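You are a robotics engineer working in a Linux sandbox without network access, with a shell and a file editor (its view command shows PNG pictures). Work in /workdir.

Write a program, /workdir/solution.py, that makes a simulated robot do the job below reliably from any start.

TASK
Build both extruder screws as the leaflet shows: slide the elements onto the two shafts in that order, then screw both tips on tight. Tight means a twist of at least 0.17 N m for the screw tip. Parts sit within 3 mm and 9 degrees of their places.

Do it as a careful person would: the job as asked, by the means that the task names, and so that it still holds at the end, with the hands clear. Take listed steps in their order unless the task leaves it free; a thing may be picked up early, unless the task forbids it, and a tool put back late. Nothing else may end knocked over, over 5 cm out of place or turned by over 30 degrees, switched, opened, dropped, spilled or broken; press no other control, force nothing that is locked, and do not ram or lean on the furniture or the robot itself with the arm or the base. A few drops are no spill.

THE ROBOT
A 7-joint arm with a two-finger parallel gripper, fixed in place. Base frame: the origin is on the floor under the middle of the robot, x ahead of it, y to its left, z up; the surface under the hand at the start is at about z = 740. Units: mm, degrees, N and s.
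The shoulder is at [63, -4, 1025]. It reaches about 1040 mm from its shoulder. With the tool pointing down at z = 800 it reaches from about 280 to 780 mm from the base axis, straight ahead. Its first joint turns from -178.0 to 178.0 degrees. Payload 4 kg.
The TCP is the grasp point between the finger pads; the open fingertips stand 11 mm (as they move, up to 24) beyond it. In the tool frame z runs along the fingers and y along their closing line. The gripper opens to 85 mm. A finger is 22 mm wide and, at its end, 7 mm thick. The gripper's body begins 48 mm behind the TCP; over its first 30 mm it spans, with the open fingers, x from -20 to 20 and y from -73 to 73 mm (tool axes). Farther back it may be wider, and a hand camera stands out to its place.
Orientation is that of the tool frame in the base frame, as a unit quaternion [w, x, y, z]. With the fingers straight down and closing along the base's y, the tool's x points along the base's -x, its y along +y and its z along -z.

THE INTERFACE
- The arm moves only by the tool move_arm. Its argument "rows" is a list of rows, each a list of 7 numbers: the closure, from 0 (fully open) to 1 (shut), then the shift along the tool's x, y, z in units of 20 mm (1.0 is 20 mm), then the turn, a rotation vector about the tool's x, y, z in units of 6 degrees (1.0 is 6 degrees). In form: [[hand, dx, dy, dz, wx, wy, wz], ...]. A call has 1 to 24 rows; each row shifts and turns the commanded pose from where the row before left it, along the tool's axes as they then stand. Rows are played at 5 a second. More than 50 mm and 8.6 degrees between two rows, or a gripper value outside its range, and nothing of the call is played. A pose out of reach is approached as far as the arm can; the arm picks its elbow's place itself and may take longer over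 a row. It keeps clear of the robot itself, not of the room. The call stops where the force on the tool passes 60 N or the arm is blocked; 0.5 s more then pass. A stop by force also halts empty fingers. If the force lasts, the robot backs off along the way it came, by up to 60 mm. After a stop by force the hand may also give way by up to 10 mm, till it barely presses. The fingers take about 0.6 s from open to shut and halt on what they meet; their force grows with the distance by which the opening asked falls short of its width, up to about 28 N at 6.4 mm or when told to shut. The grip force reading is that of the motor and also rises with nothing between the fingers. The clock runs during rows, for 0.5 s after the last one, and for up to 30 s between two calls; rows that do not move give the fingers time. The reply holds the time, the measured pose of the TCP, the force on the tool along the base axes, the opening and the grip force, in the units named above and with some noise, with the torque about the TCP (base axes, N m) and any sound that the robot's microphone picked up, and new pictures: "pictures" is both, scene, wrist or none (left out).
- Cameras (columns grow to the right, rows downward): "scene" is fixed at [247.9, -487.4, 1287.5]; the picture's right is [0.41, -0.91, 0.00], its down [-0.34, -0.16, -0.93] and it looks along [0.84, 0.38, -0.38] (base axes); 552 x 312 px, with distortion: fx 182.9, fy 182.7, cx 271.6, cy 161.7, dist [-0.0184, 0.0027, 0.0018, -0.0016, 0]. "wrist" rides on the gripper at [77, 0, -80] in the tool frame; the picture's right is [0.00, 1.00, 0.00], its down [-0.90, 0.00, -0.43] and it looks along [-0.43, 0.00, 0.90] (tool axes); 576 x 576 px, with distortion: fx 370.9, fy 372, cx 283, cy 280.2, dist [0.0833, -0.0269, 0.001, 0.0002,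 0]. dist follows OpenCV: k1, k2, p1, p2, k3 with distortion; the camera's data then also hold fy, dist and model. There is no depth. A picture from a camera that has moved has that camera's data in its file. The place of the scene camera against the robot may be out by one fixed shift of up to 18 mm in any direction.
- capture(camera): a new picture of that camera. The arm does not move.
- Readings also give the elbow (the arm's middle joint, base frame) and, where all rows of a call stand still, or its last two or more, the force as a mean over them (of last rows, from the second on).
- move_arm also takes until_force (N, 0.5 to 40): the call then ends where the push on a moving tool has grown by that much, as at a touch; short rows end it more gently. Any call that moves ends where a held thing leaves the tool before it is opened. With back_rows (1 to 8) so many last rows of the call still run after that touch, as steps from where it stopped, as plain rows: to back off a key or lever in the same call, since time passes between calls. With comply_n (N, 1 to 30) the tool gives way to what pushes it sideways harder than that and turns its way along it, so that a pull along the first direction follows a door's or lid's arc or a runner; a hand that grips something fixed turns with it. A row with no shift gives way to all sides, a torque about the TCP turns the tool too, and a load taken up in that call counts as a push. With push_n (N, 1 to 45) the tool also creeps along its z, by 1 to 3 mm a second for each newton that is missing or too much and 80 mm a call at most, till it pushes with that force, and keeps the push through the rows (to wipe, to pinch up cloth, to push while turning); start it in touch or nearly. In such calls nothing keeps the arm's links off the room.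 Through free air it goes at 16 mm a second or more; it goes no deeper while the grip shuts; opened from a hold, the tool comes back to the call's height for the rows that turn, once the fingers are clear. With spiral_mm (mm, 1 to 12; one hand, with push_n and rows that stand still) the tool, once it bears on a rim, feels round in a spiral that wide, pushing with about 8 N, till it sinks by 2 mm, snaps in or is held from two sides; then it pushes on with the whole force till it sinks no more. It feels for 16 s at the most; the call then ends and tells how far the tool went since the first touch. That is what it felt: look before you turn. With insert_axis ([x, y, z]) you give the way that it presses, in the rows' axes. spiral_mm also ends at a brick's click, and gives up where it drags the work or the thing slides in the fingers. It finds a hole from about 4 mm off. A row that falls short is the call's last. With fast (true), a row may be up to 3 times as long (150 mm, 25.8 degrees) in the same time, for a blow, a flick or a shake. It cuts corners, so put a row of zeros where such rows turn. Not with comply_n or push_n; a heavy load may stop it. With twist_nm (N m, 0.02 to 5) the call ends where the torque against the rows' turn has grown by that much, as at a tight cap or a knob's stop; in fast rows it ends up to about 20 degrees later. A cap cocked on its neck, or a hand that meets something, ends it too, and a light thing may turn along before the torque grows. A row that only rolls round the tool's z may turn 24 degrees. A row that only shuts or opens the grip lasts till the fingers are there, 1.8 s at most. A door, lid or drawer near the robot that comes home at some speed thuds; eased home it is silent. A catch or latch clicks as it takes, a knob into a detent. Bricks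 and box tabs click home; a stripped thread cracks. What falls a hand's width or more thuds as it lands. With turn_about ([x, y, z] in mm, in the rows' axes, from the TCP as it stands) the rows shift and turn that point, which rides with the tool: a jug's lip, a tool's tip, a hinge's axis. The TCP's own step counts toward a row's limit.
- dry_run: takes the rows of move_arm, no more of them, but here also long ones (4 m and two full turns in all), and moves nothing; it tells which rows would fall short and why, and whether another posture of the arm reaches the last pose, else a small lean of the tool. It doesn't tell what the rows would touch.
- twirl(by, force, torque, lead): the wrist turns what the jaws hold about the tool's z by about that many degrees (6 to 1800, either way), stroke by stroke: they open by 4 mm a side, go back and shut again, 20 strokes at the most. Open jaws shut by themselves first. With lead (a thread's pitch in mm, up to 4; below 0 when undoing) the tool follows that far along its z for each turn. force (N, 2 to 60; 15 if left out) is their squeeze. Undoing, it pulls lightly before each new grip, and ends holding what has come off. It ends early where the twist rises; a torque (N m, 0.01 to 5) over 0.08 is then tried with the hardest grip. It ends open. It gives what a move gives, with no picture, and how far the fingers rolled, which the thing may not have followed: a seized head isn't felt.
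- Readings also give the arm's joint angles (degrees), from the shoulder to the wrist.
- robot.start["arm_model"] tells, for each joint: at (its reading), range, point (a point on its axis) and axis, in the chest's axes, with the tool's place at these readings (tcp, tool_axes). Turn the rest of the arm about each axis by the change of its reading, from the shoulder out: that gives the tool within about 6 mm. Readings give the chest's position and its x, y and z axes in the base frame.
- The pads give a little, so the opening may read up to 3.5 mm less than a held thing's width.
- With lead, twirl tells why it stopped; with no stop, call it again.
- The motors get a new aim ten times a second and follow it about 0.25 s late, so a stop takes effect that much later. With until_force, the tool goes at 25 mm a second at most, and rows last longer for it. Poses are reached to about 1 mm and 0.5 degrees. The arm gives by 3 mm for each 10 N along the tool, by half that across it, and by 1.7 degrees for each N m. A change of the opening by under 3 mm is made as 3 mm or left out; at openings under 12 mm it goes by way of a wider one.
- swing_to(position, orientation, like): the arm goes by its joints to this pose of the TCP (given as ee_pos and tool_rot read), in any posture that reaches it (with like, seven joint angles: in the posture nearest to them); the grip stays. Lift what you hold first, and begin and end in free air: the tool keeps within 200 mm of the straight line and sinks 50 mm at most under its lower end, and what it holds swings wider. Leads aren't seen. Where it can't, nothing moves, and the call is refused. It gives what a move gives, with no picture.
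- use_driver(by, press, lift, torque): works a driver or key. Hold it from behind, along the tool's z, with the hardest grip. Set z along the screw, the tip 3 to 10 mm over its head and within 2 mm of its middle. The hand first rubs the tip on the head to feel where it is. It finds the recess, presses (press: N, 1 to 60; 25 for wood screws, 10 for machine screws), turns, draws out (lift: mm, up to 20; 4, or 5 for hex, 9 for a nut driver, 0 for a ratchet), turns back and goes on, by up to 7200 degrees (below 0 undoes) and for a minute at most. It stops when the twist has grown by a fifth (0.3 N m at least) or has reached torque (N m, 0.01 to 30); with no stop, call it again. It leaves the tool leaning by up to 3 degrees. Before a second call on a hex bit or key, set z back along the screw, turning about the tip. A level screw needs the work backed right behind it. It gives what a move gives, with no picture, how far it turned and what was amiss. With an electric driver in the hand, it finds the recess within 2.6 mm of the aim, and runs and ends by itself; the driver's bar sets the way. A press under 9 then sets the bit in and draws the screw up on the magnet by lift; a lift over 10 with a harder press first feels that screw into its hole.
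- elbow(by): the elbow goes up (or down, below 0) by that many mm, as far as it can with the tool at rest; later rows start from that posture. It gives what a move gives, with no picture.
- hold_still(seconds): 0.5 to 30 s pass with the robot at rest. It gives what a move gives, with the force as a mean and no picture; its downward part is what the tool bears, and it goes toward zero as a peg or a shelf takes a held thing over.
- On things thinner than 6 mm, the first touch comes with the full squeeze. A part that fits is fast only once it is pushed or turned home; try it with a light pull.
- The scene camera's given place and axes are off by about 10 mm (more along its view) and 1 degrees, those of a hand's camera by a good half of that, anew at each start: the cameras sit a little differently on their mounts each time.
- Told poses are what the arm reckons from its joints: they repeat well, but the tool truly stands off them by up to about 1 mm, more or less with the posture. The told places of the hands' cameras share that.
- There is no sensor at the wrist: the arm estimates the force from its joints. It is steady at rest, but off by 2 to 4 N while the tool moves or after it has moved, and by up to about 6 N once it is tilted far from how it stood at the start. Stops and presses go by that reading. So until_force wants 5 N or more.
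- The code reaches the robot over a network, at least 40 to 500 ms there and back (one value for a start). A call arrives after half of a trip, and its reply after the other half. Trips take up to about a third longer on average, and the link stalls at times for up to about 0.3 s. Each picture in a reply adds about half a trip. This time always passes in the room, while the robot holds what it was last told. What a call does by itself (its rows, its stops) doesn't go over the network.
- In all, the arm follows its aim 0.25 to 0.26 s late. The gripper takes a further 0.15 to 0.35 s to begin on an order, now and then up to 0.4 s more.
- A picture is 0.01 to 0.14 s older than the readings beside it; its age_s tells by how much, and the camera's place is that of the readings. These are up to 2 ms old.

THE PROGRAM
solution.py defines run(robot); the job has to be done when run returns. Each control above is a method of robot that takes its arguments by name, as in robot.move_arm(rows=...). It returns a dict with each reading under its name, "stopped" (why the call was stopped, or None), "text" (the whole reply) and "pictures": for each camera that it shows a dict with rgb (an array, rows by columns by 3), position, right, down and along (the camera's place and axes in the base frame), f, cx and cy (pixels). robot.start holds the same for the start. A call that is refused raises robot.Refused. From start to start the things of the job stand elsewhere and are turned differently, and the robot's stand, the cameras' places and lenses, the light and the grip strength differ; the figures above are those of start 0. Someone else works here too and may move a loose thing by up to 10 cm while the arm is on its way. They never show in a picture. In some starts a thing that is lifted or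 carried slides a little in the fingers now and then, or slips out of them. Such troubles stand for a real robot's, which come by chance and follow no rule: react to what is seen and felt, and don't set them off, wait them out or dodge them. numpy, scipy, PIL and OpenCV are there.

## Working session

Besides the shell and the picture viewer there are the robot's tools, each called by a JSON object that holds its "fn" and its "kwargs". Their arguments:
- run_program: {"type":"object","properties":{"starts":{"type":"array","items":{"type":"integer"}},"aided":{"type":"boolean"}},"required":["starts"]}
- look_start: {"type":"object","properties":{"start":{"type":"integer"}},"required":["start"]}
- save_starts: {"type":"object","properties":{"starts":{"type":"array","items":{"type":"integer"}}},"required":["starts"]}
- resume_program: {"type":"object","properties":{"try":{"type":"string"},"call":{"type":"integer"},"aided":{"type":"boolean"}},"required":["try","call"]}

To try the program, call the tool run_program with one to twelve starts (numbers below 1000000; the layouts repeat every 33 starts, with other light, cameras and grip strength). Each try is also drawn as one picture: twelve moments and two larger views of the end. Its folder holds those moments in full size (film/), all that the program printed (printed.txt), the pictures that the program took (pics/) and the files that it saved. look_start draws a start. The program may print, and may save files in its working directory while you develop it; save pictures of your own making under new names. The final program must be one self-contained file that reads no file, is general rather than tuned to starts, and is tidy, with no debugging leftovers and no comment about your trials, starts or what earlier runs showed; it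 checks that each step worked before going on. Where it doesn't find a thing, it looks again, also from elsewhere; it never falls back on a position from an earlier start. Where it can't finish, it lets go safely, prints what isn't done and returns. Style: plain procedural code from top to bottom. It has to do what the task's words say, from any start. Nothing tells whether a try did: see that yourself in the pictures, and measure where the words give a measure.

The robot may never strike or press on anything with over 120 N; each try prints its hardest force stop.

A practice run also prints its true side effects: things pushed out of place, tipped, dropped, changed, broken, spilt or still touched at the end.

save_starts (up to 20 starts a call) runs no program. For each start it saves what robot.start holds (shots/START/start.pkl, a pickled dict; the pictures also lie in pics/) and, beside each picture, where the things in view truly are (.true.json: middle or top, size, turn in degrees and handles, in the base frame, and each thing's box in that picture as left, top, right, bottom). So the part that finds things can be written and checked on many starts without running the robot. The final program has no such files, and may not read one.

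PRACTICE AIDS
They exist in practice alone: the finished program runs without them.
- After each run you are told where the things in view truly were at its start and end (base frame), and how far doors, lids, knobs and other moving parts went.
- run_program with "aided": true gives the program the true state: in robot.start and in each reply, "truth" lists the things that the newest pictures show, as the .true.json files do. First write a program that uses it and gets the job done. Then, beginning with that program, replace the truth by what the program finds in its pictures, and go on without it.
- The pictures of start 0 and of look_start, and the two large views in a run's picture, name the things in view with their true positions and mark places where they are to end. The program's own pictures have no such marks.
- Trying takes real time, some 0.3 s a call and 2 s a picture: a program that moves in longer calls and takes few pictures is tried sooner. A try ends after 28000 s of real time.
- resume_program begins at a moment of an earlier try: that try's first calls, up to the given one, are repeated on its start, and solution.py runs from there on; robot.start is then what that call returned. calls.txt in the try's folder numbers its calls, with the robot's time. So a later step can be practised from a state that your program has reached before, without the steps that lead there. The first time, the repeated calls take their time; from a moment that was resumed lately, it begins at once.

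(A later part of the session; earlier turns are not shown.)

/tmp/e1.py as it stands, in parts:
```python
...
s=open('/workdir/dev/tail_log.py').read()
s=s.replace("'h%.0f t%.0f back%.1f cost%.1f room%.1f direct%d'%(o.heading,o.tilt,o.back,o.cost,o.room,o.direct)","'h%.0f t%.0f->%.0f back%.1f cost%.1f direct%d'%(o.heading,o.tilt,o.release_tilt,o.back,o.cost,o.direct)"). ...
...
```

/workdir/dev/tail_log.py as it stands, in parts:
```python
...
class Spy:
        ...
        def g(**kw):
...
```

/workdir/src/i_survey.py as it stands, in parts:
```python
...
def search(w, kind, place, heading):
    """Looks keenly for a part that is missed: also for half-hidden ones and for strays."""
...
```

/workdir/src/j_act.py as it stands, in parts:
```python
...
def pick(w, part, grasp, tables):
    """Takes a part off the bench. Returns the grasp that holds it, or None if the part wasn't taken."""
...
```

{"fn": "run_program", "kwargs": {"starts": [100,103,106,109,112,115,118,121,124,127,130,101], "aided": true}}

```text
start 100: the program ran to its end; ended at 1117 s after 490 calls; force stops 0; side effects: none; picture: runs/041_start100/film.png
truly, at the start (base frame, mm): conveying element middle [641.0, 256.0, 753.0], turned -159.0 degrees; kneading block middle [751.0, 66.0, 750.0], turned 176.0 degrees; reverse element middle [769.0, 197.0, 747.0], turned 93.0 degrees; conveying element middle [555.0, 414.0, 753.0], turned -111.0 degrees; mixing element middle [504.0, -42.0, 748.0], turned 13.0 degrees; kneading block middle [562.0, 112.0, 750.0], turned -67.0 degrees; conveying element middle [691.0, 133.0, 753.0], turned 106.0 degrees; conveying element middle [598.0, -289.0, 753.0], turned -7.0 degrees; kneading block middle [490.0, -218.0, 750.0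], turned -15.0 degrees; reverse element middle [717.0, -316.0, 747.0], turned 104.0 degrees; conveying element middle [736.0, -209.0, 753.0], turned -136.0 degrees; mixing element middle [443.0, -319.0, 748.0], turned -92.0 degrees; kneading block middle [580.0, 51.0, 750.0], turned -101.0 degrees; conveying element middle [746.0, -118.0, 753.0], turned 167.0 degrees; screw tip middle [552.0, -37.0, 754.0], turned -84.0 degrees; screw tip middle [494.0, -117.0, 754.0], turned 8.0 degrees
truly, at the end (base frame, mm): conveying element middle [640.0, 45.0, 789.0], turned 89.0 degrees; kneading block middle [640.0, 45.0, 812.0], turned 89.0 degrees; reverse element middle [640.0, -45.0, 829.0], turned 88.0 degrees; conveying element middle [640.0, 45.0, 911.0], turned 85.0 degrees; mixing element middle [640.0, -45.0, 870.0], turned 26.0 degrees; kneading block middle [640.0, 45.0, 888.0], turned -94.0 degrees; conveying element middle [640.0, -45.0, 911.0], turned 88.0 degrees; conveying element middle [640.0, -45.0, 849.0], turned 88.0 degrees; kneading block middle [640.0, -45.0, 812.0], turned 89.0 degrees; reverse element middle [640.0, 45.0, 829.0], turned 89.0 degrees; conveying element middle [640.0, -45.0, 789.0], turned -90.0 degrees; mixing element middle [640.0, 45.0, 870.0], turned -32.0 degrees; kneading block middle [640.0, -45.0, 888.0], turned 86.0 degrees; conveying element middle [640.0, 45.0, 849.0], turned 87.0 degrees; screw tip middle [640.0, 45.0, 938.0], turned 51.0 degrees; screw tip middle [640.0, -45.0, 938.0], turned 84.0 degrees
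Both screws are built and their tips are tight.

start 103: the program ran to its end; ended at 1057 s after 497 calls; force stops 0; side effects: none; picture: runs/041_start103/film.png
truly, at the start (base frame, mm): conveying element middle [641.0, 524.0, 753.0], turned 108.0 degrees; kneading block middle [706.0, 251.0, 750.0], turned -81.0 degrees; reverse element middle [665.0, 340.0, 747.0], turned 37.0 degrees; conveying element middle [590.0, 462.0, 753.0], turned -102.0 degrees; mixing element middle [642.0, 408.0, 748.0], turned -110.0 degrees; kneading block middle [408.0, 273.0, 750.0], turned -148.0 degrees; conveying element middle [670.0, 105.0, 753.0], turned 107.0 degrees; conveying element middle [600.0, 0.0, 753.0], turned -61.0 degrees; kneading block middle [434.0, -192.0, 750.0], turned -106.0 degrees; reverse element middle [603.0, -158.0, 747.0], turned -63.0 degrees; conveying element middle [608.0, -73.0, 753.0], turned 131.0 degrees; mixing element middle [675.0, -1.0, 748.0], turned 36.0 degrees; kneading block middle [498.0, 55.0, 750.0], turned 90.0 degrees; conveying element middle [476.0, -74.0, 753.0], turned -179.0 degrees; screw tip middle [558.0, 351.0, 754.0], turned 98.0 degrees; screw tip middle [488.0, 225.0, 754.0], turned 49.0 degrees
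truly, at the end (base frame, mm): conveying element middle [590.0, 105.0, 849.0], turned 88.0 degrees; kneading block middle [590.0, 105.0, 888.0], turned 87.0 degrees; reverse element middle [590.0, 195.0, 829.0], turned -91.0 degrees; conveying element middle [590.0, 195.0, 849.0], turned 89.0 degrees; mixing element middle [590.0, 195.0, 870.0], turned 148.0 degrees; kneading block middle [590.0, 195.0, 888.0], turned 88.0 degrees; conveying element middle [590.0, 105.0, 911.0], turned 87.0 degrees; conveying element middle [590.0, 105.0, 789.0], turned -90.0 degrees; kneading block middle [590.0, 105.0, 812.0], turned -92.0 degrees; reverse element middle [590.0, 105.0, 829.0], turned 89.0 degrees; conveying element middle [590.0, 195.0, 789.0], turned 90.0 degrees; mixing element middle [590.0, 105.0, 870.0], turned 28.0 degrees; kneading block middle [590.0, 195.0, 812.0], turned 90.0 degrees; conveying element middle [590.0, 195.0, 911.0], turned 86.0 degrees; screw tip middle [590.0, 195.0, 938.0], turned 160.0 degrees; screw tip middle [590.0, 105.0, 938.0], turned 104.0 degrees
Both screws are built and their tips are tight.

start 106: the program ran to its end; ended at 1037 s after 448 calls; force stops 0; side effects: none; picture: runs/041_start106/film.png
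truly, at the start (base frame, mm): conveying element middle [716.0, -132.0, 753.0], turned 42.0 degrees; kneading block middle [741.0, 287.0, 750.0], turned -116.0 degrees; reverse element middle [665.0, 313.0, 747.0], turned 131.0 degrees; conveying element middle [748.0, 159.0, 753.0], turned -134.0 degrees; mixing element middle [484.0, 36.0, 748.0], turned -92.0 degrees; kneading block middle [779.0, -33.0, 750.0], turned 162.0 degrees; conveying element middle [538.0, -44.0, 753.0], turned 117.0 degrees; conveying element middle [551.0, -116.0, 753.0], turned -78.0 degrees; kneading block middle [583.0, -209.0, 750.0], turned -90.0 degrees; reverse element middle [463.0, -185.0, 747.0], turned 19.0 degrees; conveying element middle [687.0, -324.0, 753.0], turned 78.0 degrees; mixing element middle [598.0, 111.0, 748.0], turned 29.0 degrees; kneading block middle [772.0, -142.0, 750.0], turned 74.0 degrees; conveying element middle [548.0, -360.0, 753.0], turned -73.0 degrees; screw tip middle [621.0, 164.0, 754.0], turned -34.0 degrees; screw tip middle [697.0, -267.0, 754.0], turned -28.0 degrees
truly, at the end (base frame, mm): conveying element middle [640.0, -95.0, 911.0], turned -94.0 degrees; kneading block middle [640.0, -95.0, 812.0], turned -91.0 degrees; reverse element middle [640.0, -5.0, 829.0], turned 89.0 degrees; conveying element middle [640.0, -95.0, 849.0], turned -93.0 degrees; mixing element middle [640.0, -5.0, 870.0], turned 147.0 degrees; kneading block middle [640.0, -5.0, 812.0], turned 90.0 degrees; conveying element middle [640.0, -5.0, 789.0], turned 89.0 degrees; conveying element middle [640.0, -95.0, 789.0], turned -91.0 degrees; kneading block middle [640.0, -5.0, 888.0], turned -94.0 degrees; reverse element middle [640.0, -95.0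, 829.0], turned 86.0 degrees; conveying element middle [640.0, -5.0, 849.0], turned 88.0 degrees; mixing element middle [640.0, -95.0, 870.0], turned 27.0 degrees; kneading block middle [640.0, -95.0, 888.0], turned 87.0 degrees; conveying element middle [640.0, -5.0, 911.0], turned -94.0 degrees; screw tip middle [640.0, -5.0, 938.0], turned 21.0 degrees; screw tip middle [640.0, -95.0, 938.0], turned 47.0 degrees
Both screws are built and their tips are tight.

start 109: the program ran to its end; ended at 1004 s after 475 calls; force stops 0; side effects: none; picture: runs/041_start109/film.png
truly, at the start (base frame, mm): conveying element middle [710.0, 160.0, 753.0], turned 32.0 degrees; kneading block middle [484.0, 237.0, 750.0], turned 27.0 degrees; reverse element middle [627.0, 203.0, 747.0], turned -120.0 degrees; conveying element middle [596.0, 359.0, 753.0], turned 70.0 degrees; mixing element middle [429.0, 54.0, 748.0], turned 21.0 degrees; kneading block middle [517.0, 398.0, 750.0], turned -70.0 degrees; conveying element middle [541.0, 276.0, 753.0], turned 62.0 degrees; conveying element middle [557.0, -191.0, 753.0], turned 31.0 degrees; kneading block middle [715.0, -1.0, 750.0], turned -81.0 degrees; reverse element middle [691.0, -278.0, 747.0], turned 61.0 degrees; conveying element middle [646.0, -76.0, 753.0], turned 48.0 degrees; mixing element middle [403.0, -25.0, 748.0], turned -29.0 degrees; kneading block middle [720.0, -181.0, 750.0], turned 42.0 degrees; conveying element middle [637.0, 116.0, 753.0], turned -61.0 degrees; screw tip middle [661.0, 419.0, 754.0], turned 173.0 degrees; screw tip middle [625.0, 63.0, 754.0], turned -78.0 degrees
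truly, at the end (base frame, mm): conveying element middle [540.0, 55.0, 789.0], turned 90.0 degrees; kneading block middle [540.0, 55.0, 888.0], turned -91.0 degrees; reverse element middle [540.0, 55.0, 829.0], turned -92.0 degrees; conveying element middle [540.0, 145.0, 789.0], turned -92.0 degrees; mixing element middle [540.0, 145.0, 870.0], turned -93.0 degrees; kneading block middle [540.0, 55.0, 812.0], turned -91.0 degrees; conveying element middle [540.0, 145.0, 911.0], turned 87.0 degrees; conveying element middle [540.0, 55.0, 911.0], turned -93.0 degrees; kneading block middle [540.0, 145.0, 888.0], turned -94.0 degrees; reverse element middle [540.0, 145.0, 829.0], turned 89.0 degrees; conveying element middle [540.0, 55.0, 849.0], turned 88.0 degrees; mixing element middle [540.0, 55.0, 870.0], turned -32.0 degrees; kneading block middle [540.0, 145.0, 812.0], turned 89.0 degrees; conveying element middle [540.0, 145.0, 849.0], turned -92.0 degrees; screw tip middle [540.0, 55.0, 938.0], turned -161.0 degrees; screw tip middle [540.0, 145.0, 938.0], turned 6.0 degrees
Both screws are built and their tips are tight.

start 112: the program ran to its end; ended at 921 s after 433 calls; force stops 0; side effects: none; picture: runs/041_start112/film.png
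truly, at the start (base frame, mm): conveying element middle [727.0, 248.0, 753.0], turned -126.0 degrees; kneading block middle [622.0, 409.0, 750.0], turned 180.0 degrees; reverse element middle [661.0, 234.0, 747.0], turned 169.0 degrees; conveying element middle [595.0, 202.0, 753.0], turned -13.0 degrees; mixing element middle [412.0, 334.0, 748.0], turned 85.0 degrees; kneading block middle [738.0, 66.0, 750.0], turned -117.0 degrees; conveying element middle [683.0, -168.0, 753.0], turned -104.0 degrees; conveying element middle [791.0, -17.0, 753.0], turned 40.0 degrees; kneading block middle [559.0, -155.0, 750.0], turned -104.0 degrees; reverse element middle [464.0, 89.0, 747.0], turned 50.0 degrees; conveying element middle [801.0, -161.0, 753.0], turned 41.0 degrees; mixing element middle [615.0, -191.0, 748.0], turned -70.0 degrees; kneading block middle [552.0, -79.0, 750.0], turned -167.0 degrees; conveying element middle [732.0, 9.0, 753.0], turned -67.0 degrees; screw tip middle [792.0, 233.0, 754.0], turned 97.0 degrees; screw tip middle [745.0, -123.0, 754.0], turned 178.0 degrees
truly, at the end (base frame, mm): conveying element middle [640.0, 95.0, 849.0], turned 88.0 degrees; kneading block middle [640.0, 5.0, 888.0], turned -93.0 degrees; reverse element middle [640.0, 95.0, 829.0], turned 88.0 degrees; conveying element middle [640.0, 95.0, 911.0], turned 85.0 degrees; mixing element middle [640.0, 5.0, 870.0], turned 28.0 degrees; kneading block middle [640.0, 95.0, 812.0], turned 89.0 degrees; conveying element middle [640.0, 95.0, 789.0], turned -91.0 degrees; conveying element middle [640.0, 5.0, 789.0], turned 90.0 degrees; kneading block middle [640.0, 5.0, 812.0], turned -90.0 degrees; reverse element middle [640.0, 5.0, 829.0], turned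 91.0 degrees; conveying element middle [640.0, 5.0, 849.0], turned 87.0 degrees; mixing element middle [640.0, 95.0, 870.0], turned -32.0 degrees; kneading block middle [640.0, 95.0, 888.0], turned 86.0 degrees; conveying element middle [640.0, 5.0, 911.0], turned -94.0 degrees; screw tip middle [640.0, 95.0, 938.0], turned -137.0 degrees; screw tip middle [640.0, 5.0, 938.0], turned 171.0 degrees
Both screws are built and their tips are tight.

start 115: the program ran to its end; ended at 926 s after 431 calls; force stops 0; side effects: none; picture: runs/041_start115/film.png
truly, at the start (base frame, mm): conveying element middle [751.0, 23.0, 753.0], turned -173.0 degrees; kneading block middle [736.0, -146.0, 750.0], turned -140.0 degrees; reverse element middle [715.0, 199.0, 747.0], turned 21.0 degrees; conveying element middle [414.0, 228.0, 753.0], turned 130.0 degrees; mixing element middle [474.0, 32.0, 748.0], turned 83.0 degrees; kneading block middle [460.0, 93.0, 750.0], turned 100.0 degrees; conveying element middle [604.0, 214.0, 753.0], turned -173.0 degrees; conveying element middle [644.0, -292.0, 753.0], turned -71.0 degrees; kneading block middle [623.0, -363.0, 750.0], turned -38.0 degrees; reverse element middle [549.0, 5.0, 747.0], turned -86.0 degrees; conveying element middle [796.0, -160.0, 753.0], turned 43.0 degrees; mixing element middle [750.0, -311.0, 748.0], turned -137.0 degrees; kneading block middle [742.0, -35.0, 750.0], turned -119.0 degrees; conveying element middle [666.0, -218.0, 753.0], turned 12.0 degrees; screw tip middle [717.0, 293.0, 754.0], turned 174.0 degrees; screw tip middle [442.0, -195.0, 754.0], turned 12.0 degrees
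truly, at the end (base frame, mm): conveying element middle [640.0, -45.0, 849.0], turned -92.0 degrees; kneading block middle [640.0, 45.0, 812.0], turned -91.0 degrees; reverse element middle [640.0, 45.0, 829.0], turned -91.0 degrees; conveying element middle [640.0, -45.0, 911.0], turned 87.0 degrees; mixing element middle [640.0, -45.0, 870.0], turned -152.0 degrees; kneading block middle [640.0, 45.0, 888.0], turned 87.0 degrees; conveying element middle [640.0, -45.0, 789.0], turned -90.0 degrees; conveying element middle [640.0, 45.0, 911.0], turned -93.0 degrees; kneading block middle [640.0, -45.0, 888.0], turned 87.0 degrees; reverse element middle [640.0, -45.0, 829.0], turned -91.0 degrees; conveying element middle [640.0, 45.0, 849.0], turned -92.0 degrees; mixing element middle [640.0, 45.0, 870.0], turned 147.0 degrees; kneading block middle [640.0, -45.0, 812.0], turned -91.0 degrees; conveying element middle [640.0, 45.0, 789.0], turned -90.0 degrees; screw tip middle [640.0, -45.0, 938.0], turned -153.0 degrees; screw tip middle [640.0, 45.0, 938.0], turned 120.0 degrees
Both screws are built and their tips are tight.

start 118: the program ran to its end; ended at 893 s after 422 calls; force stops 0; side effects: none; picture: runs/041_start118/film.png
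truly, at the start (base frame, mm): conveying element middle [653.0, 214.0, 753.0], turned 105.0 degrees; kneading block middle [628.0, 103.0, 750.0], turned 170.0 degrees; reverse element middle [461.0, -5.0, 747.0], turned -74.0 degrees; conveying element middle [557.0, 170.0, 753.0], turned 5.0 degrees; mixing element middle [384.0, 117.0, 748.0], turned 91.0 degrees; kneading block middle [536.0, 240.0, 750.0], turned 141.0 degrees; conveying element middle [636.0, 163.0, 753.0], turned 94.0 degrees; conveying element middle [697.0, -204.0, 753.0], turned -77.0 degrees; kneading block middle [445.0, -256.0, 750.0], turned 155.0 degrees; reverse element middle [496.0, -143.0, 747.0], turned -50.0 degrees; conveying element middle [378.0, -24.0, 753.0], turned 101.0 degrees; mixing element middle [528.0, -244.0, 748.0], turned -73.0 degrees; kneading block middle [697.0, -28.0, 750.0], turned 51.0 degrees; conveying element middle [639.0, -18.0, 753.0], turned 65.0 degrees; screw tip middle [660.0, 327.0, 754.0], turned 170.0 degrees; screw tip middle [571.0, -343.0, 754.0], turned -60.0 degrees
truly, at the end (base frame, mm): conveying element middle [540.0, 45.0, 789.0], turned 90.0 degrees; kneading block middle [540.0, -45.0, 888.0], turned -93.0 degrees; reverse element middle [540.0, -45.0, 829.0], turned -91.0 degrees; conveying element middle [540.0, 45.0, 911.0], turned 86.0 degrees; mixing element middle [540.0, -45.0, 870.0], turned 27.0 degrees; kneading block middle [540.0, -45.0, 812.0], turned 89.0 degrees; conveying element middle [540.0, -45.0, 789.0], turned 89.0 degrees; conveying element middle [540.0, -45.0, 849.0], turned -92.0 degrees; kneading block middle [540.0, 45.0, 812.0], turned 88.0 degrees; reverse element middle [540.0, 45.0, 829.0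], turned -90.0 degrees; conveying element middle [540.0, -45.0, 911.0], turned 86.0 degrees; mixing element middle [540.0, 45.0, 870.0], turned -32.0 degrees; kneading block middle [540.0, 45.0, 888.0], turned 87.0 degrees; conveying element middle [540.0, 45.0, 849.0], turned 91.0 degrees; screw tip middle [540.0, -45.0, 938.0], turned -67.0 degrees; screw tip middle [540.0, 45.0, 938.0], turned 46.0 degrees
Both screws are built and their tips are tight.

start 121: the program ran to its end; ended at 958 s after 416 calls; force stops 0; side effects: none; picture: runs/041_start121/film.png
truly, at the start (base frame, mm): conveying element middle [519.0, 230.0, 753.0], turned -153.0 degrees; kneading block middle [779.0, 296.0, 750.0], turned 113.0 degrees; reverse element middle [488.0, 348.0, 747.0], turned 140.0 degrees; conveying element middle [782.0, 45.0, 753.0], turned -116.0 degrees; mixing element middle [732.0, 347.0, 748.0], turned 94.0 degrees; kneading block middle [610.0, 221.0, 750.0], turned -78.0 degrees; conveying element middle [696.0, 407.0, 753.0], turned -153.0 degrees; conveying element middle [712.0, 160.0, 753.0], turned -168.0 degrees; kneading block middle [578.0, -254.0, 750.0], turned -84.0 degrees; reverse element middle [479.0, 136.0, 747.0], turned -99.0 degrees; conveying element middle [558.0, -124.0, 753.0], turned 5.0 degrees; mixing element middle [680.0, -187.0, 748.0], turned 159.0 degrees; kneading block middle [605.0, -159.0, 750.0], turned -2.0 degrees; conveying element middle [666.0, -96.0, 753.0], turned -64.0 degrees; screw tip middle [556.0, 61.0, 754.0], turned -162.0 degrees; screw tip middle [493.0, 81.0, 754.0], turned -146.0 degrees
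truly, at the end (base frame, mm): conveying element middle [640.0, 95.0, 849.0], turned 87.0 degrees; kneading block middle [640.0, 5.0, 888.0], turned 86.0 degrees; reverse element middle [640.0, 95.0, 829.0], turned 88.0 degrees; conveying element middle [640.0, 95.0, 789.0], turned -91.0 degrees; mixing element middle [640.0, 5.0, 870.0], turned 87.0 degrees; kneading block middle [640.0, 95.0, 812.0], turned -91.0 degrees; conveying element middle [640.0, 95.0, 911.0], turned -94.0 degrees; conveying element middle [640.0, 5.0, 911.0], turned -91.0 degrees; kneading block middle [640.0, 5.0, 812.0], turned -91.0 degrees; reverse element middle [640.0, 5.0, 829.0], turned -92.0 degrees; conveying element middle [640.0, 5.0, 849.0], turned 87.0 degrees; mixing element middle [640.0, 95.0, 870.0], turned 87.0 degrees; kneading block middle [640.0, 95.0, 888.0], turned -94.0 degrees; conveying element middle [640.0, 5.0, 789.0], turned -91.0 degrees; screw tip middle [640.0, 5.0, 938.0], turned -175.0 degrees; screw tip middle [640.0, 95.0, 938.0], turned -73.0 degrees
Both screws are built and their tips are tight.

start 124: the program ran to its end; ended at 909 s after 419 calls; force stops 0; side effects: none; picture: runs/041_start124/film.png
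truly, at the start (base frame, mm): conveying element middle [493.0, -120.0, 753.0], turned 110.0 degrees; kneading block middle [743.0, -27.0, 750.0], turned -62.0 degrees; reverse element middle [655.0, -25.0, 747.0], turned -161.0 degrees; conveying element middle [434.0, -11.0, 753.0], turned 29.0 degrees; mixing element middle [721.0, 112.0, 748.0], turned -167.0 degrees; kneading block middle [486.0, 92.0, 750.0], turned 3.0 degrees; conveying element middle [510.0, 12.0, 753.0], turned 96.0 degrees; conveying element middle [682.0, -179.0, 753.0], turned 143.0 degrees; kneading block middle [648.0, -272.0, 750.0], turned 10.0 degrees; reverse element middle [700.0, -271.0, 747.0], turned 141.0 degrees; conveying element middle [744.0, 47.0, 753.0], turned 121.0 degrees; mixing element middle [809.0, -229.0, 748.0], turned 93.0 degrees; kneading block middle [609.0, -363.0, 750.0], turned -165.0 degrees; conveying element middle [590.0, -221.0, 753.0], turned 95.0 degrees; screw tip middle [675.0, 195.0, 754.0], turned 43.0 degrees; screw tip middle [672.0, -103.0, 754.0], turned 16.0 degrees
truly, at the end (base frame, mm): conveying element middle [590.0, -45.0, 849.0], turned 88.0 degrees; kneading block middle [590.0, 45.0, 812.0], turned -91.0 degrees; reverse element middle [590.0, -45.0, 829.0], turned -91.0 degrees; conveying element middle [590.0, 45.0, 911.0], turned -95.0 degrees; mixing element middle [590.0, -45.0, 870.0], turned -93.0 degrees; kneading block middle [590.0, -45.0, 888.0], turned 86.0 degrees; conveying element middle [590.0, -45.0, 911.0], turned 86.0 degrees; conveying element middle [590.0, 45.0, 849.0], turned 88.0 degrees; kneading block middle [590.0, -45.0, 812.0], turned 89.0 degrees; reverse element middle [590.0, 45.0, 829.0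], turned 87.0 degrees; conveying element middle [590.0, 45.0, 789.0], turned 89.0 degrees; mixing element middle [590.0, 45.0, 870.0], turned 87.0 degrees; kneading block middle [590.0, 45.0, 888.0], turned 86.0 degrees; conveying element middle [590.0, -45.0, 789.0], turned 89.0 degrees; screw tip middle [590.0, -45.0, 938.0], turned 85.0 degrees; screw tip middle [590.0, 45.0, 938.0], turned 94.0 degrees
Both screws are built and their tips are tight.

start 127: the program ran to its end; ended at 1048 s after 436 calls; force stops 0; side effects: none; picture: runs/041_start127/film.png
truly, at the start (base frame, mm): conveying element middle [787.0, 67.0, 753.0], turned -176.0 degrees; kneading block middle [796.0, 280.0, 750.0], turned -16.0 degrees; reverse element middle [552.0, 39.0, 747.0], turned 125.0 degrees; conveying element middle [738.0, 95.0, 753.0], turned 168.0 degrees; mixing element middle [678.0, -186.0, 748.0], turned -13.0 degrees; kneading block middle [753.0, -12.0, 750.0], turned 68.0 degrees; conveying element middle [752.0, -168.0, 753.0], turned -20.0 degrees; conveying element middle [517.0, -272.0, 753.0], turned 102.0 degrees; kneading block middle [602.0, -284.0, 750.0], turned -79.0 degrees; reverse element middle [723.0, -100.0, 747.0], turned 105.0 degrees; conveying element middle [562.0, -105.0, 753.0], turned 83.0 degrees; mixing element middle [700.0, -20.0, 748.0], turned -167.0 degrees; kneading block middle [795.0, -255.0, 750.0], turned 169.0 degrees; conveying element middle [701.0, -394.0, 753.0], turned -177.0 degrees; screw tip middle [461.0, -93.0, 754.0], turned -144.0 degrees; screw tip middle [705.0, -284.0, 754.0], turned -76.0 degrees
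truly, at the end (base frame, mm): conveying element middle [640.0, -95.0, 789.0], turned -91.0 degrees; kneading block middle [640.0, -95.0, 812.0], turned 89.0 degrees; reverse element middle [640.0, -5.0, 829.0], turned 89.0 degrees; conveying element middle [640.0, -95.0, 849.0], turned -92.0 degrees; mixing element middle [640.0, -5.0, 870.0], turned -93.0 degrees; kneading block middle [640.0, -5.0, 888.0], turned 87.0 degrees; conveying element middle [640.0, -5.0, 849.0], turned -92.0 degrees; conveying element middle [640.0, -5.0, 789.0], turned 90.0 degrees; kneading block middle [640.0, -5.0, 812.0], turned -91.0 degrees; reverse element middle [640.0, -95.0, 829.0], turned -91.0 degrees; conveying element middle [640.0, -95.0, 911.0], turned 86.0 degrees; mixing element middle [640.0, -95.0, 870.0], turned -93.0 degrees; kneading block middle [640.0, -95.0, 888.0], turned 87.0 degrees; conveying element middle [640.0, -5.0, 911.0], turned -93.0 degrees; screw tip middle [640.0, -5.0, 938.0], turned -54.0 degrees; screw tip middle [640.0, -95.0, 938.0], turned -9.0 degrees
Both screws are built and their tips are tight.

start 130: the program ran to its end; ended at 849 s after 410 calls; force stops 0; side effects: none; picture: runs/041_start130/film.png
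truly, at the start (base frame, mm): conveying element middle [417.0, 168.0, 753.0], turned 162.0 degrees; kneading block middle [499.0, 250.0, 750.0], turned -108.0 degrees; reverse element middle [596.0, 233.0, 747.0], turned -132.0 degrees; conveying element middle [749.0, 75.0, 753.0], turned -25.0 degrees; mixing element middle [676.0, 19.0, 748.0], turned -68.0 degrees; kneading block middle [727.0, 152.0, 750.0], turned -70.0 degrees; conveying element middle [704.0, 242.0, 753.0], turned -52.0 degrees; conveying element middle [398.0, 5.0, 753.0], turned 149.0 degrees; kneading block middle [383.0, -62.0, 750.0], turned 79.0 degrees; reverse element middle [723.0, -120.0, 747.0], turned 82.0 degrees; conveying element middle [479.0, 146.0, 753.0], turned -174.0 degrees; mixing element middle [716.0, -210.0, 748.0], turned 27.0 degrees; kneading block middle [438.0, -181.0, 750.0], turned -32.0 degrees; conveying element middle [580.0, -156.0, 753.0], turned 64.0 degrees; screw tip middle [694.0, 356.0, 754.0], turned -56.0 degrees; screw tip middle [671.0, -73.0, 754.0], turned -1.0 degrees
truly, at the end (base frame, mm): conveying element middle [590.0, 95.0, 911.0], turned -94.0 degrees; kneading block middle [590.0, 95.0, 888.0], turned -93.0 degrees; reverse element middle [590.0, 95.0, 829.0], turned -92.0 degrees; conveying element middle [590.0, 95.0, 789.0], turned -91.0 degrees; mixing element middle [590.0, 5.0, 870.0], turned -92.0 degrees; kneading block middle [590.0, 95.0, 812.0], turned -91.0 degrees; conveying element middle [590.0, 5.0, 789.0], turned -90.0 degrees; conveying element middle [590.0, 5.0, 911.0], turned -93.0 degrees; kneading block middle [590.0, 5.0, 888.0], turned 88.0 degrees; reverse element middle [590.0, 5.0, 829.0], turned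 89.0 degrees; conveying element middle [590.0, 5.0, 849.0], turned -91.0 degrees; mixing element middle [590.0, 95.0, 870.0], turned -33.0 degrees; kneading block middle [590.0, 5.0, 812.0], turned 91.0 degrees; conveying element middle [590.0, 95.0, 849.0], turned 88.0 degrees; screw tip middle [590.0, 5.0, 938.0], turned -25.0 degrees; screw tip middle [590.0, 95.0, 938.0], turned 94.0 degrees
Both screws are built and their tips are tight.

start 101: the program ran to its end; ended at 929 s after 420 calls; force stops 0; side effects: none; picture: runs/041_start101/film.png
truly, at the start (base frame, mm): conveying element middle [552.0, 172.0, 753.0], turned 109.0 degrees; kneading block middle [544.0, 78.0, 750.0], turned 169.0 degrees; reverse element middle [743.0, 81.0, 747.0], turned 58.0 degrees; conveying element middle [474.0, 303.0, 753.0], turned -167.0 degrees; mixing element middle [402.0, -13.0, 748.0], turned 118.0 degrees; kneading block middle [671.0, 252.0, 750.0], turned -114.0 degrees; conveying element middle [732.0, -149.0, 753.0], turned 159.0 degrees; conveying element middle [670.0, -198.0, 753.0], turned -25.0 degrees; kneading block middle [603.0, -474.0, 750.0], turned -58.0 degrees; reverse element middle [700.0, -25.0, 747.0], turned -125.0 degrees; conveying element middle [483.0, -310.0, 753.0], turned 102.0 degrees; mixing element middle [516.0, -180.0, 748.0], turned 10.0 degrees; kneading block middle [588.0, -362.0, 750.0], turned -151.0 degrees; conveying element middle [664.0, -274.0, 753.0], turned 62.0 degrees; screw tip middle [660.0, 151.0, 754.0], turned 133.0 degrees; screw tip middle [514.0, -4.0, 754.0], turned -158.0 degrees
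truly, at the end (base frame, mm): conveying element middle [590.0, -95.0, 911.0], turned 86.0 degrees; kneading block middle [590.0, -95.0, 888.0], turned -93.0 degrees; reverse element middle [590.0, -95.0, 829.0], turned 89.0 degrees; conveying element middle [590.0, -95.0, 849.0], turned -92.0 degrees; mixing element middle [590.0, -95.0, 870.0], turned 88.0 degrees; kneading block middle [590.0, -5.0, 812.0], turned 89.0 degrees; conveying element middle [590.0, -5.0, 849.0], turned 88.0 degrees; conveying element middle [590.0, -5.0, 911.0], turned -94.0 degrees; kneading block middle [590.0, -5.0, 888.0], turned -93.0 degrees; reverse element middle [590.0, -5.0, 829.0], turned -92.0 degrees; conveying element middle [590.0, -95.0, 789.0], turned -90.0 degrees; mixing element middle [590.0, -5.0, 870.0], turned -93.0 degrees; kneading block middle [590.0, -95.0, 812.0], turned -91.0 degrees; conveying element middle [590.0, -5.0, 789.0], turned 89.0 degrees; screw tip middle [590.0, -5.0, 938.0], turned -166.0 degrees; screw tip middle [590.0, -95.0, 938.0], turned 46.0 degrees
Both screws are built and their tips are tight.
```

```bash
cd /workdir && cat > dev/sum.py <<'E'
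import sys,re,glob,numpy as np
def wrap(a,p): return (a+p/2)%p-p/2
for r in sum([sorted(glob.glob(a)) for a in sys.argv[1:]],[]):
    T=open(r+'/trace.txt').read(); L=T.split('\n')
    c=lambda s:sum(bool(re.search(s,l)) for l in L)
    J=np.array([eval(re.search(r' j(\[.*?\])',l).group(1)) for l in L if ' j[' in l])
    F=np.array([eval(re.search(r' F(\[.*?\])',l).group(1)) for l in L if ' j[' in l])
    bad=[]
    for i,l in enumerate(L):
        m=re.search(r"# measure (\w+) .* z([\d.]+) -> \[(.*?)\] yaw(\S+) c(\S+) s(\S+)  TRUE \[\('(\w+)', \[(.*?)\], (\S+), (\d+)\)",l)
        if m and m[1]!='tip' and float(m[2])>800:
            e=wrap(float(m[4])-float(m[9]),60 if m[1]=='mixing' else 180)
            if abs(e)>6 or m[1]!=m[7] or int(m[10])>5: bad.append((i,m[1][0],round(e),m[5],m[10]))
    print(r[5:],'pickNone',c('# pick None'),'indirect',c('# pick h.*direct0'),'aside',c('lower<set_aside'),'search',c('VIEW.*<search'),'thud',c('thud'),'spiral',c('spiral_mm'),
      'pickstop',c(r'\d+  pick<.*stopped'),'slideF',c('slide_down False'),'twists',c(r'\d+  slide_down<'),'offs',c(r'lower<find_shaft_end')-14,'unreach',c('out of reach|blocked'),'top',re.findall(r'# feel_top (\S+)',T),'tw',c('twist_nm'),'j6min',J[:,5].min(),'Fmax',np.abs(F).max(),'grip',np.median([float(x) for x in re.findall(r'rise<pick.* g([\d.]+)',T)]),bad or '')
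E
python3 dev/sum.py 'runs/041_*'
```

```text
041_start100 pickNone 0 indirect 4 aside 4 search 2 thud 2 spiral 1 pickstop 0 slideF 0 twists 0 offs 0 unreach 0 top ['951.0', '951.1'] tw 3 j6min -32 Fmax 9.5 grip 41.6 [(414, 'k', 60, '0.08', '180')]
041_start101 pickNone 0 indirect 0 aside 0 search 1 thud 0 spiral 0 pickstop 0 slideF 0 twists 1 offs 0 unreach 0 top ['951.3', '950.9'] tw 2 j6min 17 Fmax 13.0 grip 25.8 
041_start103 pickNone 2 indirect 4 aside 6 search 0 thud 0 spiral 0 pickstop 0 slideF 0 twists 0 offs 0 unreach 0 top ['951.0', '950.7'] tw 2 j6min -1 Fmax 9.2 grip 25.6 [(433, 'k', 60, '0.11', '179')]
041_start106 pickNone 1 indirect 3 aside 3 search 0 thud 0 spiral 0 pickstop 0 slideF 0 twists 0 offs 0 unreach 0 top ['951.1', '950.9'] tw 2 j6min 0 Fmax 9.0 grip 31.7 
041_start109 pickNone 1 indirect 2 aside 2 search 3 thud 0 spiral 0 pickstop 0 slideF 0 twists 0 offs 0 unreach 0 top ['950.9', '951.0'] tw 2 j6min 14 Fmax 7.5 grip 24.7 [(504, 'c', 0, '0.37', '180')]
041_start112 pickNone 0 indirect 2 aside 2 search 0 thud 0 spiral 1 pickstop 0 slideF 0 twists 0 offs 0 unreach 0 top ['951.2', '951.3'] tw 2 j6min -2 Fmax 8.5 grip 39.849999999999994 
041_start115 pickNone 0 indirect 1 aside 1 search 1 thud 0 spiral 1 pickstop 0 slideF 0 twists 0 offs 0 unreach 0 top ['951.0', '950.9'] tw 2 j6min 12 Fmax 5.2 grip 24.6 
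041_start118 pickNone 0 indirect 1 aside 1 search 0 thud 0 spiral 0 pickstop 0 slideF 0 twists 0 offs 0 unreach 0 top ['950.9', '950.8'] tw 2 j6min -7 Fmax 7.0 grip 41.7 
041_start121 pickNone 0 indirect 0 aside 0 search 1 thud 0 spiral 0 pickstop 0 slideF 0 twists 0 offs 0 unreach 0 top ['951.0', '950.9'] tw 2 j6min 2 Fmax 5.7 grip 24.7 
041_start124 pickNone 0 indirect 1 aside 1 search 0 thud 0 spiral 0 pickstop 0 slideF 0 twists 0 offs 0 unreach 0 top ['950.2', '950.1'] tw 2 j6min -2 Fmax 7.3 grip 36.849999999999994 
041_start127 pickNone 0 indirect 2 aside 2 search 0 thud 0 spiral 0 pickstop 0 slideF 0 twists 0 offs 0 unreach 0 top ['950.9', '950.9'] tw 3 j6min 3 Fmax 6.5 grip 20.7 
041_start130 pickNone 0 indirect 1 aside 1 search 0 thud 0 spiral 0 pickstop 0 slideF 0 twists 0 offs 0 unreach 0 top ['951.2', '951.2'] tw 2 j6min 11 Fmax 7.1 grip 19.7 
```

```bash
cd /workdir && for s in 103 106 109; do echo == $s; grep -B12 "# pick None" runs/041_start$s/trace.txt | grep "#" | cut -c1-170; done; echo; grep -n "# pick\|# is_upside_down True\|choose_part" runs/041_start103/trace.txt | sed -n 14,60p | cut -c1-120
```

```text
== 103
   # new_foot_on_shaft 802.0 seat802
   # fit_part kneading 1 DONE
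   # choose_part reverse [ 604. -158.] doubt1.3 h-71 t35->35 back0.0 cost0.2 direct1
   # measure reverse [ 603.3 -158.2] z740.0 -> [ 603.8 -158. ] yaw119.5 c0.19 s0.39  TRUE [('reverse', [603.0, -158.0, 747.0], -63.0, 0)]
   # inspect_part ok1 axisNone TRUE [('reverse', [603.0, -158.0, 747.0], 0)]
   # measure reverse [ 603.8 -158. ] z740.0 -> None  TRUE []
   # pick None
   # slide_down True seat822 foot[589.7 196.1 835.6] shafts[589.8 195. ]
   # new_foot_on_shaft 822.0 seat822
   # fit_part reverse 0 DONE
   # choose_part reverse [ 604. -158.] doubt0.9 h84 t35->35 back0.0 cost1.3 direct1
   # pick None
== 106
   # slide_down True seat898 foot[640.9  -3.9 898.9] shafts[640.5  -4.8]
   # new_foot_on_shaft 898.0 seat898
   # fit_part conveying 0 DONE
   # choose_part conveying [ 558. -342.] doubt7.7 h-84 t35->35 back0.0 cost0.1 direct1
   # pick None
== 109
   # new_foot_on_shaft 776.0 seat776
   # fit_part conveying 0 DONE
   # choose_part conveying [636. 116.] doubt1.1 h66 t35->35 back0.0 cost0.2 direct1
   # measure conveying [638.5 115.5] z740.0 -> [638.6 115.3] yaw118.3 c0.30 s0.54  TRUE [('conveying', [637.0, 116.0, 753.0], -61.0, 0)]
   # inspect_part ok1 axisNone TRUE [('conveying', [637.0, 116.0, 753.0], 0)]
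   # measure conveying [638.6 115.3] z740.0 -> None  TRUE []
   # pick None

176:   # choose_part reverse [666. 340.] doubt1.5 h84 t35->35 back0.0 cost0.2 direct1
190:   # pick h89 t35->35 back0.0 cost0.3 direct1
206:   # choose_part reverse [ 604. -158.] doubt0.9 h84 t35->35 back0.0 cost1.3 direct1
209:   # pick None
210:   # choose_part reverse [569. -87.] doubt1.3 h-70 t35->35 back0.0 cost0.2 direct1
224:   # pick h-80 t35->35 back0.0 cost0.5 direct1
240:   # choose_part conveying [592. 460.] doubt1.7 h6 t35->35 back0.0 cost0.1 direct1
253:   # pick h106 t35->35 back0.0 cost0.8 direct1
269:   # choose_part conveying [641. 522.] doubt1.3 h27 t35->35 back0.0 cost0.1 direct1
281:   # pick h77 t35->35 back0.0 cost0.1 direct1
297:   # choose_part mixing [643. 408.] doubt1.3 h0 t35->35 back0.0 cost0.1 direct1
309:   # pick h75 t35->35 back0.0 cost0.1 direct1
325:   # choose_part mixing [676.  -1.] doubt1.8 h50 t35->35 back0.0 cost0.1 direct1
337:   # pick h60 t35->35 back0.0 cost0.2 direct1
353:   # choose_part kneading [410. 274.] doubt2.3 h-27 t35->35 back0.0 cost0.2 direct1
365:   # pick h103 t35->35 back0.0 cost0.2 direct1
383:   # choose_part kneading [466. 360.] doubt2.0 h-3 t-32->58 back0.0 cost2.0 direct0
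395:   # pick h-3 t-32->58 back0.0 cost2.0 direct0
400:   # choose_part kneading [463. 360.] doubt5.0 h-13 t35->35 back0.0 cost0.1 direct1
413:   # pick h-20 t-32->58 back0.0 cost2.1 direct0
418:   # choose_part kneading [463. 360.] doubt5.0 h-13 t35->35 back0.0 cost0.1 direct1
432:   # pick h96 t35->35 back0.0 cost0.3 direct1
435:   # is_upside_down True
441:   # choose_part kneading [463. 360.] doubt5.0 h-3 t-32->58 back0.0 cost2.0 direct0
455:   # pick h-3 t-32->58 back0.0 cost2.0 direct0
460:   # choose_part kneading [463. 360.] doubt5.0 h-13 t35->35 back0.0 cost0.1 direct1
473:   # pick h-16 t-32->58 back0.0 cost2.1 direct0
478:   # choose_part kneading [463. 360.] doubt5.0 h-13 t35->35 back0.0 cost0.1 direct1
492:   # pick h-9 t28->28 back0.0 cost0.7 direct1
509:   # choose_part conveying [478. -75.] doubt1.7 h-75 t35->35 back0.0 cost0.2 direct1
522:   # pick h55 t35->35 back0.0 cost0.3 direct1
540:   # choose_part conveying [671. 103.] doubt1.5 h110 t35->35 back4.0 cost8.6 direct1
553:   # pick h110 t35->35 back4.0 cost8.4 direct1
569:   # choose_part tip [559. 351.] doubt0.9 h35 t0->0 back0.0 cost0.0 direct1
584:   # pick h35 t0->0 back0.0 cost0.0 direct1
670:   # choose_part tip [489. 226.] doubt1.6 h33 t0->0 back0.0 cost0.0 direct1
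685:   # pick h33 t0->0 back0.0 cost0.0 direct1
```

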